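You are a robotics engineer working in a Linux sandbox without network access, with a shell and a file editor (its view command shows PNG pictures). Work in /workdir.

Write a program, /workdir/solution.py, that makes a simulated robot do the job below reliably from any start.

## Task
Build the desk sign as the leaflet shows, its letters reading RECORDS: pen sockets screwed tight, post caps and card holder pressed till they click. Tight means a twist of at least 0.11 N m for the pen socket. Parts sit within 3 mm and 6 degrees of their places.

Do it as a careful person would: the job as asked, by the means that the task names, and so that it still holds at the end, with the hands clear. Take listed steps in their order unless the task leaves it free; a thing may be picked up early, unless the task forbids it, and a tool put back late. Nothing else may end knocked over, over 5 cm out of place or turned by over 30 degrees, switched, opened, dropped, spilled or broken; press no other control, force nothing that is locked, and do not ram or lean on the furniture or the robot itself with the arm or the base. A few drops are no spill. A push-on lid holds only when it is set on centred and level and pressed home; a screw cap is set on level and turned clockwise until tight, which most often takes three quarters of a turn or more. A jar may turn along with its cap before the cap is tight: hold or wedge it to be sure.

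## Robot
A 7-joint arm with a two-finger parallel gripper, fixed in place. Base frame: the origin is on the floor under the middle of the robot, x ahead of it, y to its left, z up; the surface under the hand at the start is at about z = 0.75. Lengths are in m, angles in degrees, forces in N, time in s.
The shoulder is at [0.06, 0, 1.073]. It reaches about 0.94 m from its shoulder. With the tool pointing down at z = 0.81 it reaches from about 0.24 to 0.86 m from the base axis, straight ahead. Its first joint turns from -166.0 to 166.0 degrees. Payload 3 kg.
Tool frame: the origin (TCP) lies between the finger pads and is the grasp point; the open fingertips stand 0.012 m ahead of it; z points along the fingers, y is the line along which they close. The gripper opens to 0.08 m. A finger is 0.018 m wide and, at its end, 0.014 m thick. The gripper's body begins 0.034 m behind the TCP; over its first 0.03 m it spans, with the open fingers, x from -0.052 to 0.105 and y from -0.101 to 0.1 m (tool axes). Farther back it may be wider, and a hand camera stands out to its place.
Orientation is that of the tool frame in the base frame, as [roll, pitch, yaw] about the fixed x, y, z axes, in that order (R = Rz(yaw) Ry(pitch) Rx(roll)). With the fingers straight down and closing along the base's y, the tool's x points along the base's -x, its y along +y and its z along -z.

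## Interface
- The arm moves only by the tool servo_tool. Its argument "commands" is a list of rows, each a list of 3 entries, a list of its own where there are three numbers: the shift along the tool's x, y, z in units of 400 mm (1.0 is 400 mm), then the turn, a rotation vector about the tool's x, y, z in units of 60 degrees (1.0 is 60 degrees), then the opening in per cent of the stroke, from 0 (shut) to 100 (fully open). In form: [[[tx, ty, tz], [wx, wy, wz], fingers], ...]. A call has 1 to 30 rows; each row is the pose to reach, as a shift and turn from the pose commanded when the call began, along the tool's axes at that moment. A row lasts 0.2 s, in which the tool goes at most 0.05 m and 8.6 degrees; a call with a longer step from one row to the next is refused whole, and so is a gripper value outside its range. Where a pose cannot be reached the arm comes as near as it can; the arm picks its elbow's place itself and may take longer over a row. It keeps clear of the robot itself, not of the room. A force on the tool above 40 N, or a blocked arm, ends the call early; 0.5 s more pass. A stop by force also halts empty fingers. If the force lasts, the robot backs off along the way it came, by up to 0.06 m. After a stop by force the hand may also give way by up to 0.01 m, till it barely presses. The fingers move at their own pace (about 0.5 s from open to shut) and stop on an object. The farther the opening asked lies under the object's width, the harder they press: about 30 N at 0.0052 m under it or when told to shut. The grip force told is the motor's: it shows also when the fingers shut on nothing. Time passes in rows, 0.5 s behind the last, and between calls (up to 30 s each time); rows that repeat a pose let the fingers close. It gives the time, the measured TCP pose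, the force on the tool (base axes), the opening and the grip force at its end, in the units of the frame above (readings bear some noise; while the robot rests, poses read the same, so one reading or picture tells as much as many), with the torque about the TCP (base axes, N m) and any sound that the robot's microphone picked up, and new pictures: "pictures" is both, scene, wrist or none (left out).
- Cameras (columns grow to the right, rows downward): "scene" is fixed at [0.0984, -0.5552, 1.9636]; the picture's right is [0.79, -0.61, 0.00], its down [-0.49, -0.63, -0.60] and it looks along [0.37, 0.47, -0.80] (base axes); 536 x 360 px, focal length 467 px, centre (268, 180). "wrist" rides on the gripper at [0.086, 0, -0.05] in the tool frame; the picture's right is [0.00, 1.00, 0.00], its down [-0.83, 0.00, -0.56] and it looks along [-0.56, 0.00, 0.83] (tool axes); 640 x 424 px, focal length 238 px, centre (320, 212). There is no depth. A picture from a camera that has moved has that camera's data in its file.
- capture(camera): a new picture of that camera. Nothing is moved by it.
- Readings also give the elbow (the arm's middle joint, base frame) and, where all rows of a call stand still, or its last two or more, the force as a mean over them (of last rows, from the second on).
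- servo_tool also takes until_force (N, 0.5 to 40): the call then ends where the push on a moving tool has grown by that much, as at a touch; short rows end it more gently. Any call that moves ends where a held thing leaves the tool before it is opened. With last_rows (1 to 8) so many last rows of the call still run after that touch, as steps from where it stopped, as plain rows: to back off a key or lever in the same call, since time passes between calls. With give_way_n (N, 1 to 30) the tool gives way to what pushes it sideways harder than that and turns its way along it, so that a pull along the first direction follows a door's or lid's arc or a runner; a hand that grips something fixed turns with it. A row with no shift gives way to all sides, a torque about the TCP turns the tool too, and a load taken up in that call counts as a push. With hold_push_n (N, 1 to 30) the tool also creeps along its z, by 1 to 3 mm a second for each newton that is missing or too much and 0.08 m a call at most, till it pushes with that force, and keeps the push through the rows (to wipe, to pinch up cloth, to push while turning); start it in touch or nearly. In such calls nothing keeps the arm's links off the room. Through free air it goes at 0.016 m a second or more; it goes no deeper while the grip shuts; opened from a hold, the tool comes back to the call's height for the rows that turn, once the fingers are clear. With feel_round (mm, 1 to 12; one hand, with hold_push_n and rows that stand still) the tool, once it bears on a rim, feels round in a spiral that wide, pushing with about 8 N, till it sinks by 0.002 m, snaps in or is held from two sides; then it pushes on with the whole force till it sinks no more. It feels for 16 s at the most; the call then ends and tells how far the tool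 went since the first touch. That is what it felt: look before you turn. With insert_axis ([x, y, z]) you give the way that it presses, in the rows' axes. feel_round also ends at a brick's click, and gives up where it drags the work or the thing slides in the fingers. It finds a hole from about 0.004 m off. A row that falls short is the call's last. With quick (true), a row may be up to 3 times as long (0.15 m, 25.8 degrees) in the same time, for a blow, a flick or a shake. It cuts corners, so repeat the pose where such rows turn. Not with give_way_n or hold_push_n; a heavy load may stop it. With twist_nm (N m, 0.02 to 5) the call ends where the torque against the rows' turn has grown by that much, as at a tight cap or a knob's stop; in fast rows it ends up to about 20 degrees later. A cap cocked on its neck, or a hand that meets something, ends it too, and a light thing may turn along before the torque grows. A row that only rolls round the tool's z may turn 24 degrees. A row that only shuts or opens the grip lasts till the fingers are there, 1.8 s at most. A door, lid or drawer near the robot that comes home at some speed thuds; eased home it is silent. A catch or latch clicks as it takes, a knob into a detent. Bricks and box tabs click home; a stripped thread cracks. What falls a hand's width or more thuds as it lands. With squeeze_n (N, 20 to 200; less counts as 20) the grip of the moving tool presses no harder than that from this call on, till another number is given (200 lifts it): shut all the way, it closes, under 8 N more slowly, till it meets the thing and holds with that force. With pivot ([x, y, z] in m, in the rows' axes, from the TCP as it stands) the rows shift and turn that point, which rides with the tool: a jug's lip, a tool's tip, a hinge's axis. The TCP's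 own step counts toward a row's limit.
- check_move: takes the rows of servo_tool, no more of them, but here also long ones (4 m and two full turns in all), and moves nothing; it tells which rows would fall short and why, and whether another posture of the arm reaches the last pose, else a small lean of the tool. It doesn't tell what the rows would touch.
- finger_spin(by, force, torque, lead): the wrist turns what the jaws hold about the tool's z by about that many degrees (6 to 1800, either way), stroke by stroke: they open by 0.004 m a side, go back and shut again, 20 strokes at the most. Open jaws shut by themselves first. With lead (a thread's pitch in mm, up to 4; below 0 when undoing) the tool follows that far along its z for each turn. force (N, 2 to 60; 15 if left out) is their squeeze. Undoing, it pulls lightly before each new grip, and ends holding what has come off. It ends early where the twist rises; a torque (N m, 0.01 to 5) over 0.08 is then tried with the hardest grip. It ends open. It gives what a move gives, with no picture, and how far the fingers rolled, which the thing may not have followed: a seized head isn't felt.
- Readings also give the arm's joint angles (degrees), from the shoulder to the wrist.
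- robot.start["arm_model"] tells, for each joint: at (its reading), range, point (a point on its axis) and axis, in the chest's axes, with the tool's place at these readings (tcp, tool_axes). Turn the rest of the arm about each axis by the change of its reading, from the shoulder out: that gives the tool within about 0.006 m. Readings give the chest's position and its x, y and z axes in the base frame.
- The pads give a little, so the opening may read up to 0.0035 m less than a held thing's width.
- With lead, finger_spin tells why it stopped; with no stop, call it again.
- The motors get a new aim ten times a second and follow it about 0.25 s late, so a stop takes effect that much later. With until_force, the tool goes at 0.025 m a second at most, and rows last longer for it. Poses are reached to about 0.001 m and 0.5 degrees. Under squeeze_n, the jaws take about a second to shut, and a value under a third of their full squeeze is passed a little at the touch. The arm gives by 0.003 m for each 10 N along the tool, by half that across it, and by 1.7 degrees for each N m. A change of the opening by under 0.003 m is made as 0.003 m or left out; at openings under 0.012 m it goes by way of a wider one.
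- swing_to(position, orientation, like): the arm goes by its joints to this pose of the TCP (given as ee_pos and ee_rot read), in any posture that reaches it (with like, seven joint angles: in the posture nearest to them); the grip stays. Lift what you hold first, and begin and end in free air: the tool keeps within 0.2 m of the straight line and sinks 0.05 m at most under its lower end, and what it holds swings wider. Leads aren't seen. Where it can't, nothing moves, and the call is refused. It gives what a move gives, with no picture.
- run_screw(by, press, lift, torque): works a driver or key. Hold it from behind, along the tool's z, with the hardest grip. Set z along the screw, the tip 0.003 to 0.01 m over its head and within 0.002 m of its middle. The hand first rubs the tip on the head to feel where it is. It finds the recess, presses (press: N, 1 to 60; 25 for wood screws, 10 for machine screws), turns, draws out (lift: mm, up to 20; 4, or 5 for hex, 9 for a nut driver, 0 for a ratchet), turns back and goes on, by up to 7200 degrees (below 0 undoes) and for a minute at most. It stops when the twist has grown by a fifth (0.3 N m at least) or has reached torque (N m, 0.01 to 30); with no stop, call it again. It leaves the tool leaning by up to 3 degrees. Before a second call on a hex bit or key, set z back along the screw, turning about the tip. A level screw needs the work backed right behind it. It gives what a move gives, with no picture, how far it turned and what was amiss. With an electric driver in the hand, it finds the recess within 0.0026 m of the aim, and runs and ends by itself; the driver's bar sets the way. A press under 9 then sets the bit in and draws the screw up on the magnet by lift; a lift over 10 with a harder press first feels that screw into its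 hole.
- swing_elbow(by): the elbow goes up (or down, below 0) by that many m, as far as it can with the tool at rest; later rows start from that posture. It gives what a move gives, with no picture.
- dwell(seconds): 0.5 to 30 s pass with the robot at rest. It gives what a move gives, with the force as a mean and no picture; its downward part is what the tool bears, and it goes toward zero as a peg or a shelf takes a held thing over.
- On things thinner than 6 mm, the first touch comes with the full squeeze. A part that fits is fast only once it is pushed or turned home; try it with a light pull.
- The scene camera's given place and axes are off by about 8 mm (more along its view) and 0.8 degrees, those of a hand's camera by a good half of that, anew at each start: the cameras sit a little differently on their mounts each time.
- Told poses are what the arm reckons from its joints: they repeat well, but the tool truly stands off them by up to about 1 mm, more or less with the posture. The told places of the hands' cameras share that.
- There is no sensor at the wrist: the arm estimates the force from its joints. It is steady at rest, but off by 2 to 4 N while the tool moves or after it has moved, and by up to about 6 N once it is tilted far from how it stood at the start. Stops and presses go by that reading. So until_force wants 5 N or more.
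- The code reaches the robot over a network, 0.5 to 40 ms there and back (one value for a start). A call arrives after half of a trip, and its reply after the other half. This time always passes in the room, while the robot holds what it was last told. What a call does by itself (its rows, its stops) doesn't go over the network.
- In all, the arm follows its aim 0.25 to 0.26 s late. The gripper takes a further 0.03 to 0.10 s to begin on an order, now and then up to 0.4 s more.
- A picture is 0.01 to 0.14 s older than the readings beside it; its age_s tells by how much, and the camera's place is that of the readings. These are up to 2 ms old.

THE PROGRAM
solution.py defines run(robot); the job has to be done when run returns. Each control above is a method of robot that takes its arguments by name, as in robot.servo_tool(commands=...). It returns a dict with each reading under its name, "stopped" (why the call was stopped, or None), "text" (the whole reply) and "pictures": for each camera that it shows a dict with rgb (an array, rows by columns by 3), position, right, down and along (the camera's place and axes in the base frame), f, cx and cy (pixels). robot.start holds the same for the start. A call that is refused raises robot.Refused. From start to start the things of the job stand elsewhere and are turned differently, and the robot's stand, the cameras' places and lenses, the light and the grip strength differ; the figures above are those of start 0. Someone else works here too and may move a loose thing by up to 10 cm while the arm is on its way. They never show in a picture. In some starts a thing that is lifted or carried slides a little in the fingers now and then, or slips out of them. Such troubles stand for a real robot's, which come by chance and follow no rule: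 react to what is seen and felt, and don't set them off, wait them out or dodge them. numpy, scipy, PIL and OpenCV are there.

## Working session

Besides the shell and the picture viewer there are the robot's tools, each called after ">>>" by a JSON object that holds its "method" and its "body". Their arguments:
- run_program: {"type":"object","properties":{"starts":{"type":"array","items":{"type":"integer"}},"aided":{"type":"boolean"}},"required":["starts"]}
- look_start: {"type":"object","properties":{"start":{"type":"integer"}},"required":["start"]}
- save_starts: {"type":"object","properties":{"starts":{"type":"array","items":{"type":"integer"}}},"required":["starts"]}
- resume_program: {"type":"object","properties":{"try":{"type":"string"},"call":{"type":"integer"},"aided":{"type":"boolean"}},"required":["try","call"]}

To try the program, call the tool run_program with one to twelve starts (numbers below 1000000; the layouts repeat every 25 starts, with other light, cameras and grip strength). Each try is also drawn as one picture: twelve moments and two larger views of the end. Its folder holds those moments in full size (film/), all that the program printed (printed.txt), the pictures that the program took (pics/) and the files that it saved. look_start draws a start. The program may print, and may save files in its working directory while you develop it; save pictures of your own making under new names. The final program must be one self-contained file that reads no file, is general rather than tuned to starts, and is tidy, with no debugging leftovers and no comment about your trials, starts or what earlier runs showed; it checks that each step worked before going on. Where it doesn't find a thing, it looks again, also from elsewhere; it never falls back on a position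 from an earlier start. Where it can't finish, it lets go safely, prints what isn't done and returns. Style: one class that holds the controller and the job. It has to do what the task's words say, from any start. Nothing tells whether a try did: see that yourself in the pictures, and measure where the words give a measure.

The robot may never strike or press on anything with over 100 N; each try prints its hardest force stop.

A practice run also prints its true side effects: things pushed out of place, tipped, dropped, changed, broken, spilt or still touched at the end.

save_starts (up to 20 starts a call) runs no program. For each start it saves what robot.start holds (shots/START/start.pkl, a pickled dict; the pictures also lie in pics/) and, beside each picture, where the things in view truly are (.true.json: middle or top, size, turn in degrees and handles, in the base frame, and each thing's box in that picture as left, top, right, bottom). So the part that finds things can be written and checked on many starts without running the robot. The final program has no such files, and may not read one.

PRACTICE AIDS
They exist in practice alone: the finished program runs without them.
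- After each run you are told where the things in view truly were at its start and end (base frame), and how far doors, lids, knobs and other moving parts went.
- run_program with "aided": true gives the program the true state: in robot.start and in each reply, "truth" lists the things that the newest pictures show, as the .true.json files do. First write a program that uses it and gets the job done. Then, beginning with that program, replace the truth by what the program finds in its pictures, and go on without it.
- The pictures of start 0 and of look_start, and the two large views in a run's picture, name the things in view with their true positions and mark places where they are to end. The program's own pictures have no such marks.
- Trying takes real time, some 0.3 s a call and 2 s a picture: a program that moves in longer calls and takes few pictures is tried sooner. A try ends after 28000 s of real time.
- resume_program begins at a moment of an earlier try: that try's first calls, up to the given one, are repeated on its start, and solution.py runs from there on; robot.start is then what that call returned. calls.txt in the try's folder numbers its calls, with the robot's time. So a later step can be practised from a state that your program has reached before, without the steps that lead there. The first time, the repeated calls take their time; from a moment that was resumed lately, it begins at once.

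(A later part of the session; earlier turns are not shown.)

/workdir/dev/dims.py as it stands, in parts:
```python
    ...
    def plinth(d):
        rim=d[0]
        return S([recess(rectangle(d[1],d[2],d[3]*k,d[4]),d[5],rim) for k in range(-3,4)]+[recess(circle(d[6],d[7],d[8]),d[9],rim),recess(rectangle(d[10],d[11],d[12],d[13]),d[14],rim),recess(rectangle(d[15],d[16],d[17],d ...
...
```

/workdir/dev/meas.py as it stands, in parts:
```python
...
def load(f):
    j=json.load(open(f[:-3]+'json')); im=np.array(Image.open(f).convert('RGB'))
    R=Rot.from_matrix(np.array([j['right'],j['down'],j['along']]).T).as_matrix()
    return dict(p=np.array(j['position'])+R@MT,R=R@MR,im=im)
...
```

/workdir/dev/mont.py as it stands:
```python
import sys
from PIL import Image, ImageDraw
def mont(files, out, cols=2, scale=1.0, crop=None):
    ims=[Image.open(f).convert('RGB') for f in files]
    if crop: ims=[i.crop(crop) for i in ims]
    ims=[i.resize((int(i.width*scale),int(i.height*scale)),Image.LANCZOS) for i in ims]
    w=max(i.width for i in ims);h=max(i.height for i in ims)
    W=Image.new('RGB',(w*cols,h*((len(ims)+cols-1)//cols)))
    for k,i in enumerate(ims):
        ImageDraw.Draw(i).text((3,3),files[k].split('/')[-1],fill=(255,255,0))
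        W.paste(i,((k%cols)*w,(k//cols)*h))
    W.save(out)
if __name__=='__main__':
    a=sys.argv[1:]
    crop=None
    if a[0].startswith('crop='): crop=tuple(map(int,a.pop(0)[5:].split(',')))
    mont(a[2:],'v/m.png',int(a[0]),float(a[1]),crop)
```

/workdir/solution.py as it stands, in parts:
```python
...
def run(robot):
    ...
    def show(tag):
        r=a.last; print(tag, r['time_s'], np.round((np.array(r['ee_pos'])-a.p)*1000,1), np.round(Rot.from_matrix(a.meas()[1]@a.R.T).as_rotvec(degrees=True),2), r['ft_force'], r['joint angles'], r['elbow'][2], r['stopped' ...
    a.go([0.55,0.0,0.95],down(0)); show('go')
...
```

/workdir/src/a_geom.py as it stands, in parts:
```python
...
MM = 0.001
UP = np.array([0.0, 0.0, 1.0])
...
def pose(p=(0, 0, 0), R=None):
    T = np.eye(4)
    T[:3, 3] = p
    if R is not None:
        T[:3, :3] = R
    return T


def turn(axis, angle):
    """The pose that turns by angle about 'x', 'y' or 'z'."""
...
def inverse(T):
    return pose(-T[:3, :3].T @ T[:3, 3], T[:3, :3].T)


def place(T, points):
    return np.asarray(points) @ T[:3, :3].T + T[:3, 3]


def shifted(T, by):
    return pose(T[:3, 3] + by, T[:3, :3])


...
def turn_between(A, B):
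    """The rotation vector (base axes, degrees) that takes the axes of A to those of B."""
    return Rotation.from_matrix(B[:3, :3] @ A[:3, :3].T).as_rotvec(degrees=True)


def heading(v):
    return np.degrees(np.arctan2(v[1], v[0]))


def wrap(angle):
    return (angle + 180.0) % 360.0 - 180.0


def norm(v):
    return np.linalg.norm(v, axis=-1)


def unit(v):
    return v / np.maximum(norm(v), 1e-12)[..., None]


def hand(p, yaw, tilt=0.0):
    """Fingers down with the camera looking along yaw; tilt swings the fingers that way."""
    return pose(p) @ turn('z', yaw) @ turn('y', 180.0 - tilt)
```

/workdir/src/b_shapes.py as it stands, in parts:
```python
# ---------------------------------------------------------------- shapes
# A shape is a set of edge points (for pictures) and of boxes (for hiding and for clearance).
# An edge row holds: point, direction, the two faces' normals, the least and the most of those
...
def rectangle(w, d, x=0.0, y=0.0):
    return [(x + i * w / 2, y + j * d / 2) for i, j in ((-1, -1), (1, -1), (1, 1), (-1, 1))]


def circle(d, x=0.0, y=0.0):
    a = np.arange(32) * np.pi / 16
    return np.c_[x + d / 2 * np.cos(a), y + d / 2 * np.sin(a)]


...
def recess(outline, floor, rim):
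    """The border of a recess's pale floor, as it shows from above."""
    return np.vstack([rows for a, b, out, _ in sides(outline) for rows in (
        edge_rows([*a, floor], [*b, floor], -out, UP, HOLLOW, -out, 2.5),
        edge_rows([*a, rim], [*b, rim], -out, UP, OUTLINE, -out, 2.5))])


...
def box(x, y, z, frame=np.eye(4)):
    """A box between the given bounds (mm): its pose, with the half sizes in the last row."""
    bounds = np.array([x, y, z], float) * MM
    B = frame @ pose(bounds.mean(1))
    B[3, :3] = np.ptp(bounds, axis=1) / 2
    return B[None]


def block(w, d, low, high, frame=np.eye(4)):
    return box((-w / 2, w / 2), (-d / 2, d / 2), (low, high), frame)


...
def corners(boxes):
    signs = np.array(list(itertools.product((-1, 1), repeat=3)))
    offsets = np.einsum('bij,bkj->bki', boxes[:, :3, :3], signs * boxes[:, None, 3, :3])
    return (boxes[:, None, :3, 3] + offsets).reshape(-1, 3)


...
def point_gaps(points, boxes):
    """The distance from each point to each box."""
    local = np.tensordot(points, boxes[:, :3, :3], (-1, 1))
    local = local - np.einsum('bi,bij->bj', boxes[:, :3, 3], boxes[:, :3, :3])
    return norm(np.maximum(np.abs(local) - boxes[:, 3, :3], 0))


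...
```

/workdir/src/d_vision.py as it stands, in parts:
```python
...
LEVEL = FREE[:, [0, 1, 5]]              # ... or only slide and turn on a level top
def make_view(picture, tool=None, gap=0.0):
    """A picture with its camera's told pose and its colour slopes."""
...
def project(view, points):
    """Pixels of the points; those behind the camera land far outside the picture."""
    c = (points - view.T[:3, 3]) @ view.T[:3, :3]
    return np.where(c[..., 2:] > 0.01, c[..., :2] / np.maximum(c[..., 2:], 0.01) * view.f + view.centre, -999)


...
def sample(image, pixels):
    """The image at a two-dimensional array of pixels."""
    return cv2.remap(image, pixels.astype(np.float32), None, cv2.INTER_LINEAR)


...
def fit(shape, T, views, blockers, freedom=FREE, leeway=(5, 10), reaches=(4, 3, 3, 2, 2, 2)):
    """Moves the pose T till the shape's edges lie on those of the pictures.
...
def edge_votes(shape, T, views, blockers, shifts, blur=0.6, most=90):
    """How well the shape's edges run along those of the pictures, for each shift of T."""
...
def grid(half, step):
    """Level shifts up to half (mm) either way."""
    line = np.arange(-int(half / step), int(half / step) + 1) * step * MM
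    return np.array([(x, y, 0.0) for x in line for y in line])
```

View /workdir/v/a.png

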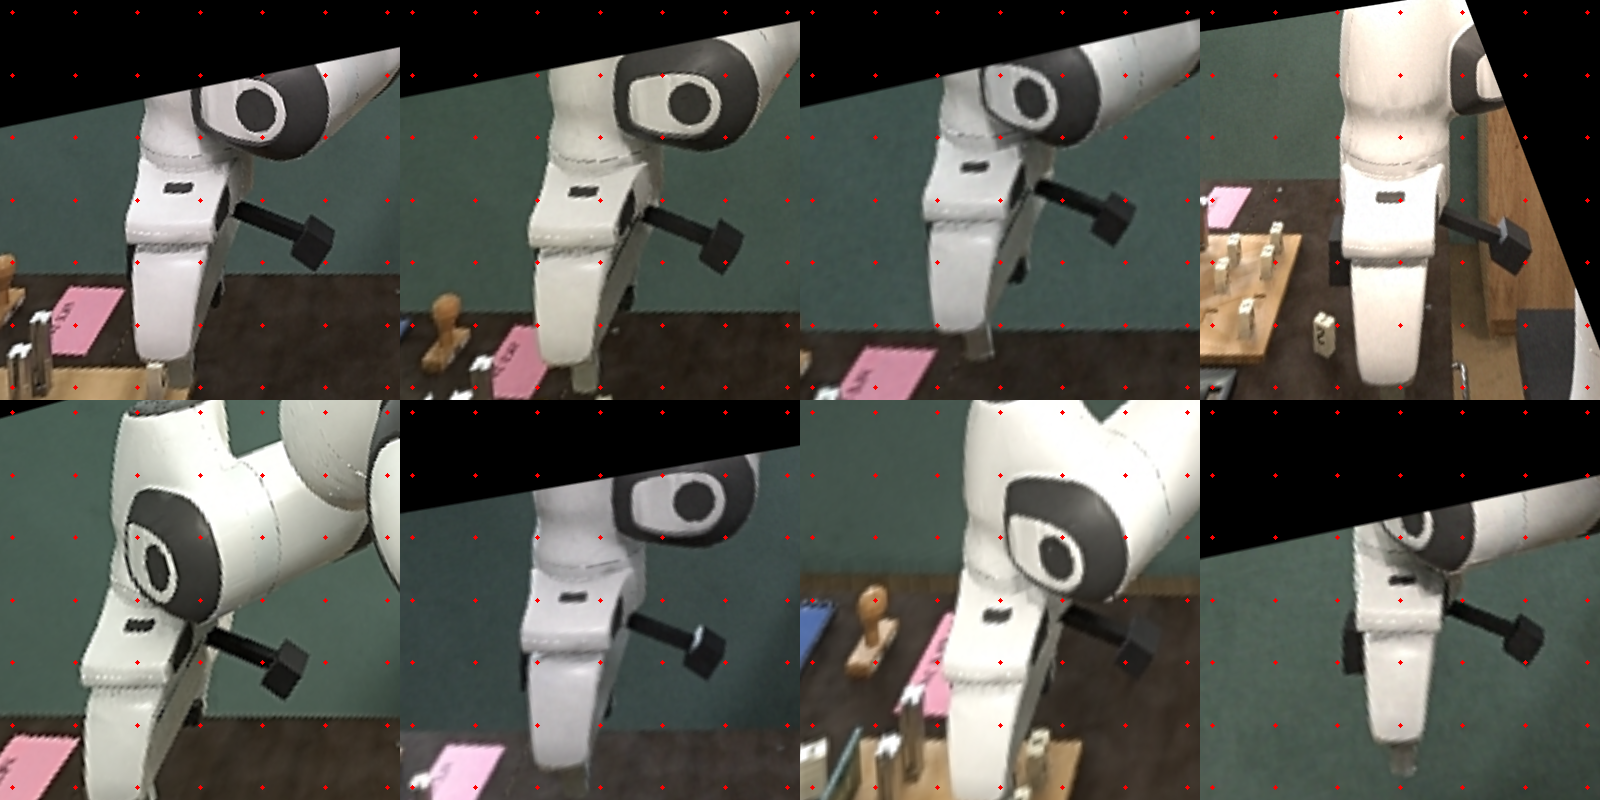

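```bash
cd /workdir
cat > src/e_arm.py <<'EOF'

# ---------------------------------------------------------------- the arm

CAMERA = pose((0.086, 0, -0.05)) @ turn('y', -34.2) @ turn('z', 90)     # on the hand, as told
FINGERTIP = 12 * MM
HAND_BODY = np.vstack([
    box((-25, 25), (-102, 102), (-70, -34)), box((-33, 33), (-102, 102), (-105, -70)),
    box((-45, 45), (-92, 92), (-155, -100)), box((-53, -20), (-32, 32), (-85, -43)),
    box((25, 85), (-9, 9), (-92, -58)), box((-17, 17), (-12, 12), (-28, 1), CAMERA)])


def finger_boxes(gap):
    inner = gap / 2 / MM
    return np.vstack([box((-wide, wide), (side * inner, side * (inner + thick)), z) for side in (-1, 1)
                      for wide, thick, z in ((9.5, 14.7, (-9, 12.3)), (11, 21, (-21, -9)), (11, 27, (-40, -21)))])


def arm_model(start):
    """The joints' axes and the tool's pose at the start readings, in the base frame."""
    model = start['arm_model']
    chest = pose(start['chest position'], Rotation.from_matrix(np.array(start['chest axes']).T).as_matrix())
    tool = pose(model['tcp'], Rotation.from_matrix(np.array(model['tool_axes']).T).as_matrix())
    axes = unit(np.array(model['axis'])) @ chest[:3, :3].T
    return Record(axes=axes, points=place(chest, model['point']), tool=chest @ tool,
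                  skews=np.cross(axes[:, None], -np.eye(3)),
                  angles=np.array(model['at']), limits=np.array(model['range']).T)


def forward(arm, q):
    """For a stack of joint angles: the tool's poses, the joints' axes and points on them."""
    R, p = np.tile(np.eye(3), (len(q), 1, 1)), np.zeros((len(q), 3))
    axes, points = [], []
    for angle, axis, K, point in zip(np.radians(q - arm.angles).T, arm.axes, arm.skews, arm.points):
        axes.append(R @ axis)
        points.append(R @ point + p)
        R = R @ (np.eye(3) + np.sin(angle)[:, None, None] * K + (1 - np.cos(angle))[:, None, None] * (K @ K))
        p = points[-1] - R @ point
    T = np.tile(np.eye(4), (len(q), 1, 1))
    T[:, :3, :3], T[:, :3, 3] = R, p
    return T @ arm.tool, np.stack(axes, 1), np.stack(points, 1)


def follow(arm, q, paths):
    """The joint angles along paths (step, path, 4, 4) with the least joint motion, and the miss."""
    q, trail, miss = np.array(q, float), [], 0.0
    for goals in paths:
        for _ in range(3):
            T, axes, points = forward(arm, q)
            error = np.c_[goals[:, :3, 3] - T[:, :3, 3],
                          0.5 * np.cross(T[:, :3, :3], goals[:, :3, :3], axis=1).sum(2)]
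            J = np.concatenate([np.cross(axes, T[:, None, :3, 3] - points), axes], 2)
            step = (J @ np.linalg.solve(J.swapaxes(1, 2) @ J + 1e-4 * np.eye(6), error[..., None]))[..., 0]
            q = q + np.clip(np.degrees(step), -25, 25)
        trail.append(q)
        miss = np.maximum(miss, norm(error))
    return np.array(trail), miss


def joint_room(arm, q):
    """How many degrees the joints are from their ends, the elbow also from being stretched."""
    room = np.minimum(q - arm.limits[0], arm.limits[1] - q).min(-1)
    return np.minimum(room, q[..., 3] - 30)


def arm_clearance(arm, q, boxes):
    """The least gap of the forearm and wrist, taken as balls, to the boxes."""
    T, axes, points = forward(arm, q)
    elbow, wrist, side = points[:, 3], points[:, 4], axes[:, 5]
    balls = [(elbow, 0.10), ((elbow + wrist) / 2, 0.08), (0.25 * elbow + 0.75 * wrist, 0.10), (wrist, 0.075),
             (wrist + 0.075 * side, 0.06), (wrist - 0.075 * side, 0.06)]
    balls += [(T[:, :3, 3] - back * T[:, :3, 2], 0.056) for back in (0.17, 0.21, 0.25)]
    centres, radii = zip(*balls)
    return (point_gaps(np.stack(centres, 1), boxes).min(2) - radii).min(1)


def yaw_and_lean(T):
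    """A hand pose as the yaw of the upright hand and the turn that then leans it."""
    axis = np.cross(-UP, T[:3, 2])
    lean = unit(axis) * np.arctan2(norm(axis), -T[2, 2])
    yaw = heading(-Rotation.from_rotvec(-lean).apply(T[:3, 0]))
    return yaw, turn('z', -yaw)[:3, :3] @ lean


def blend(A, B, shares, long_way=False):
    """Poses between two poses of the hand: straight in place, even in yaw and in lean."""
    (yaw_a, lean_a), (yaw_b, lean_b) = yaw_and_lean(A), yaw_and_lean(B)
    swing = wrap(yaw_b - yaw_a)
    swing -= long_way * np.copysign(360, swing)
    shares = np.asarray(shares, float)[:, None]
    R = (Rotation.from_rotvec((yaw_a + shares * swing) * UP, degrees=True)
         * Rotation.from_rotvec(lean_a + shares * (lean_b - lean_a)) * Rotation.from_rotvec([0, np.pi, 0]))
    out = np.tile(np.eye(4), (len(shares), 1, 1))
    out[:, :3, :3], out[:, :3, 3] = R.as_matrix(), A[:3, 3] + shares * (B[:3, 3] - A[:3, 3])
    return out


def waypoints(A, B, long_way=False, stride=0.035, swing=7.0):
    """The poses from A (left out) to B, at most stride and swing apart."""
    rough = blend(A, B, np.linspace(0, 1, 9), long_way)
    angle = 8 * max(norm(turn_between(a, b)) for a, b in zip(rough, rough[1:]))
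    count = max(1, int(np.ceil(max(norm(B[:3, 3] - A[:3, 3]) / stride, angle / swing))))
    return blend(A, B, np.arange(1, count + 1) / count, long_way)


def postures(arm, tools):
    """Joint angles for each tool pose with the elbow up, and how much room the joints have."""
    paths, seeds = [], []
    for T in tools:
        bearing = heading(T[:3, 3] - arm.points[0])
        yaw = bearing + np.clip(wrap(yaw_and_lean(T)[0] - bearing - 45), -160, 160) + 45
        seeds.append([bearing, 25, 0, 120, 0, 35, bearing - yaw])
        paths.append(blend(hand(T[:3, 3], yaw), T, [0, 0, 0.2, 0.4, 0.6, 0.8, 1, 1]))
    paths = np.array(paths).swapaxes(0, 1)
    q = follow(arm, seeds, paths[:-1])[0][-1]
    trail, miss = follow(arm, q, paths[-1:])
    return trail[-1], np.where(miss < 0.002, joint_room(arm, trail[-1]), -99)

EOF
cat > src/c_parts.py <<'EOF'

# ---------------------------------------------------------------- the things
NO_BOXES = np.zeros((0, 4, 4))
def make_shape(edges, boxes, hides_itself=False, **more):
    boxes = np.vstack(boxes)
    ends = corners(boxes)
    return Record(edges=np.vstack(edges), boxes=boxes, hides_itself=hides_itself, centre=(ends.min(0) + ends.max(0)) / 2, **more)

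PLINTH = make_shape(
    [recess(rectangle(27.4, 17.4, 40 * k, -61.3), 14.5, 22) for k in range(-3, 4)]
    + [recess(circle(37.4, -125, -7), 16, 22), recess(rectangle(52, 31.5, -51, -7), 16, 22), recess(rectangle(32.3, 25.3, 21, -7), 16, 22)],
    [block(320, 160, 0, 22)])
DESK = 0.75
EOF
cat > dev/survey_job.py <<'EOF'
import pickle, time
def sites(picture):
    view = make_view(picture)
    line = np.arange(-1.1, 1.105, 0.01)
    X = np.stack(np.meshgrid(0.3 + line, line, [DESK + 0.015], indexing='ij'), -1)[:, :, 0]
    im = sample(view.image, project(view, X))
    warm = im[..., 0] - im[..., 2]
    warm = np.clip((warm / np.percentile(warm[im.any(-1)], 97) - 0.2) / 0.3, 0, 1).astype(np.float32)
    g = np.arange(-50, 51) * 10.; best = []
    for yaw in range(-180, 180, 3):
        c, s = np.cos(np.radians(yaw)), np.sin(np.radians(yaw))
        u = g[:, None] * c + g[None] * s; v = -g[:, None] * s + g[None] * c
        K = np.zeros(u.shape, np.float32)
        for (u0, u1, v0, v1, w) in ((-440, -210, -95, 130, 1), (205, 445, -95, 130, 1), (-155, 155, -80, 75, -1), (-450, 450, -200, -120, -1), (-520, -460, -100, 130, -.3)):
            m = (u > u0) & (u < u1) & (v > v0) & (v < v1); K[m] = w / m.sum()
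        S = cv2.filter2D(warm, -1, K, borderType=cv2.BORDER_CONSTANT)
        S[(X[..., 1] * c - X[..., 0] * s) < 0.2] = -9
        i = np.unravel_index(S.argmax(), S.shape); best.append((S[i], yaw, X[i]))
    _, yaw, p = max(best, key=lambda b: b[0])
    return pose([p[0], p[1], DESK]) @ turn('z', yaw)

class Job:
    def __init__(s, robot):
        s.robot = robot; s.arm = arm_model(robot.start); s.take(robot.start); s.shots = []; s.mount = np.eye(4)
    def take(s, r):
        s.reply = r; s.tool = pose(r['ee_pos'], Rotation.from_euler('xyz', r['ee_rot'], degrees=True).as_matrix()); s.q = np.array(r['joint angles'])
    def go(s, G):
        best = max(((joint_room(s.arm, follow(s.arm, [s.q], w[:, None])[0]).min(), k, w) for k, w in enumerate((waypoints(s.tool, G), waypoints(s.tool, G, True)))), key=lambda b: (min(b[0], 3), -b[1]))
        if best[0] < 2: print('NO WAY', best[0]); return False
        path = best[2]
        for k in range(0, len(path), 24):
            rel = inverse(s.tool) @ path[k:k + 24]
            s.take(s.robot.servo_tool(commands=[[list(T[:3, 3] / 0.4), list(Rotation.from_matrix(T[:3, :3]).as_rotvec(degrees=True) / 60), 100] for T in rel]))
        if s.reply['stopped'] or norm(s.tool[:3, 3] - G[:3, 3]) > 0.004: print('OFF', s.reply['text'])
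        return True
    def look(s, G, tag):
        if not s.go(G): return
        r = s.robot.capture(camera='wrist')
        s.shots.append(dict(pic=r['pictures']['wrist'], tool=s.tool, q=s.q, truth=r.get('truth'), tag=tag))
        v = make_view(r['pictures']['wrist'], s.tool, 0.08); v.T = v.told @ s.mount
        return v
    def run(s):
        P = sites(s.robot.start['pictures']['scene'])
        def cam(x, y, z, yaw, tilt=0):
            G = P @ hand([0, 0, 0], 90 + yaw, tilt)
            return shifted(G, place(P, np.array([x, y, z]) * MM) - (G @ CAMERA)[:3, 3])
        s.go(pose([*s.tool[:2, 3], max(s.tool[2, 3], 1.0)], s.tool[:3, :3]))
        v = s.look(cam(0, -90, 270, 0), 'first')
        sh = grid(70, 2); t0 = time.time()
        c = [(edge_votes(PLINTH, P @ turn('z', a), [v], NO_BOXES, sh, 1.0, 200), a) for a in range(-10, 11, 1)]
        sc, a = max(c, key=lambda b: b[0].max()); P = shifted(P @ turn('z', a), sh[sc.argmax()])
        P, m, n = fit(PLINTH, P, [v], NO_BOXES, LEVEL); print('first', sc.max(), m, P[:3, 3], time.time() - t0)
        for x, y, z, yaw, tilt in ((0, -70, 200, 0, -15), (0, -110, 150, 0, 15), (-40, -50, 170, -60, 0), (60, -30, 170, 70, 0), (20, 30, 190, 160, 0), (0, -30, 170, 90, -25), (0, -50, 170, 0, 0)):
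            s.look(cam(x, y, z, yaw, tilt), 'cal')
        for x, y, z, yaw, tilt in ((0, -200, 300, 0, 0), (-200, -200, 280, 0, -10), (-380, -180, 280, 0, -10), (-250, -20, 280, 0, -10), (-400, 0, 280, 0, -10), (-320, 150, 280, 20, -20), (-320, 0, 330, 0, 0),
                                   (200, -160, 280, 0, -10), (380, -160, 280, 0, -10), (400, 0, 300, 0, -10), (250, 0, 300, 0, -10), (300, 140, 300, -10, -20)):
            s.look(cam(x, y, z, yaw, tilt), 'survey')
        pickle.dump(s.shots, open('shots.pkl', 'wb'))

def run(robot):
    Job(robot).run()
EOF
cat src/a_geom.py src/b_shapes.py src/c_parts.py src/d_vision.py src/e_arm.py dev/survey_job.py > solution.py
python3 - <<'EOF'
import pickle,time
exec(open('solution.py').read())
d=pickle.load(open('shots/0/start.pkl','rb')); arm=arm_model(d)
print(np.round(CAMERA,3)); print(np.round(forward(arm,np.array([[28.9,0.4,-28.8,138.0,0.2,41.7,-0.1]]))[0],4))
t=time.time(); q,room=postures(arm,[hand([.6,0,.8],y,t) for y in (0,90,170,-100) for t in (0,-40)]); print(np.round(q),room,time.time()-t)
print(sites(d['pictures']['scene']))
EOF
```

```text
[[ 0.    -0.827 -0.562  0.086]
 [ 1.     0.     0.     0.   ]
 [ 0.    -0.562  0.827 -0.05 ]
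 [ 0.     0.     0.     1.   ]]
[[[-1.000e+00 -5.000e-04 -9.000e-04  5.491e-01]
  [-5.000e-04  1.000e+00 -1.000e-03  7.000e-04]
  [ 9.000e-04 -1.000e-03 -1.000e+00  9.497e-01]
  [ 0.000e+00  0.000e+00  0.000e+00  1.000e+00]]]
[[  -0.   26.    0.  129.   -0.   25.   -0.]
 [   0.   45.    0.   92.   -0.   83.   -0.]
 [   0.   26.    0.  129.   -0.   25.  -90.]
 [  37.   35.  -28.  122.  -36.   42.  -48.]
 [  -0.   26.    0.  129.   -0.   25. -170.]
 [  24.   37.  -21.  144.    2.  -37. -160.]
 [  -0.   26.    0.  129.   -0.   25.  100.]
 [ -42.   35.   35.  126.   41.   33.   51.]] [45.49365998 53.87288766 45.49159688 52.38190185 38.98863523 -3.90656501
 19.01504555 48.2558546 ] 0.006796360015869141
[[ 6.123234e-17  1.000000e+00  0.000000e+00  6.100000e-01]
 [-1.000000e+00  6.123234e-17  0.000000e+00  5.000000e-02]
 [ 0.000000e+00  0.000000e+00  1.000000e+00  7.500000e-01]
 [ 0.000000e+00  0.000000e+00  0.000000e+00  1.000000e+00]]
```

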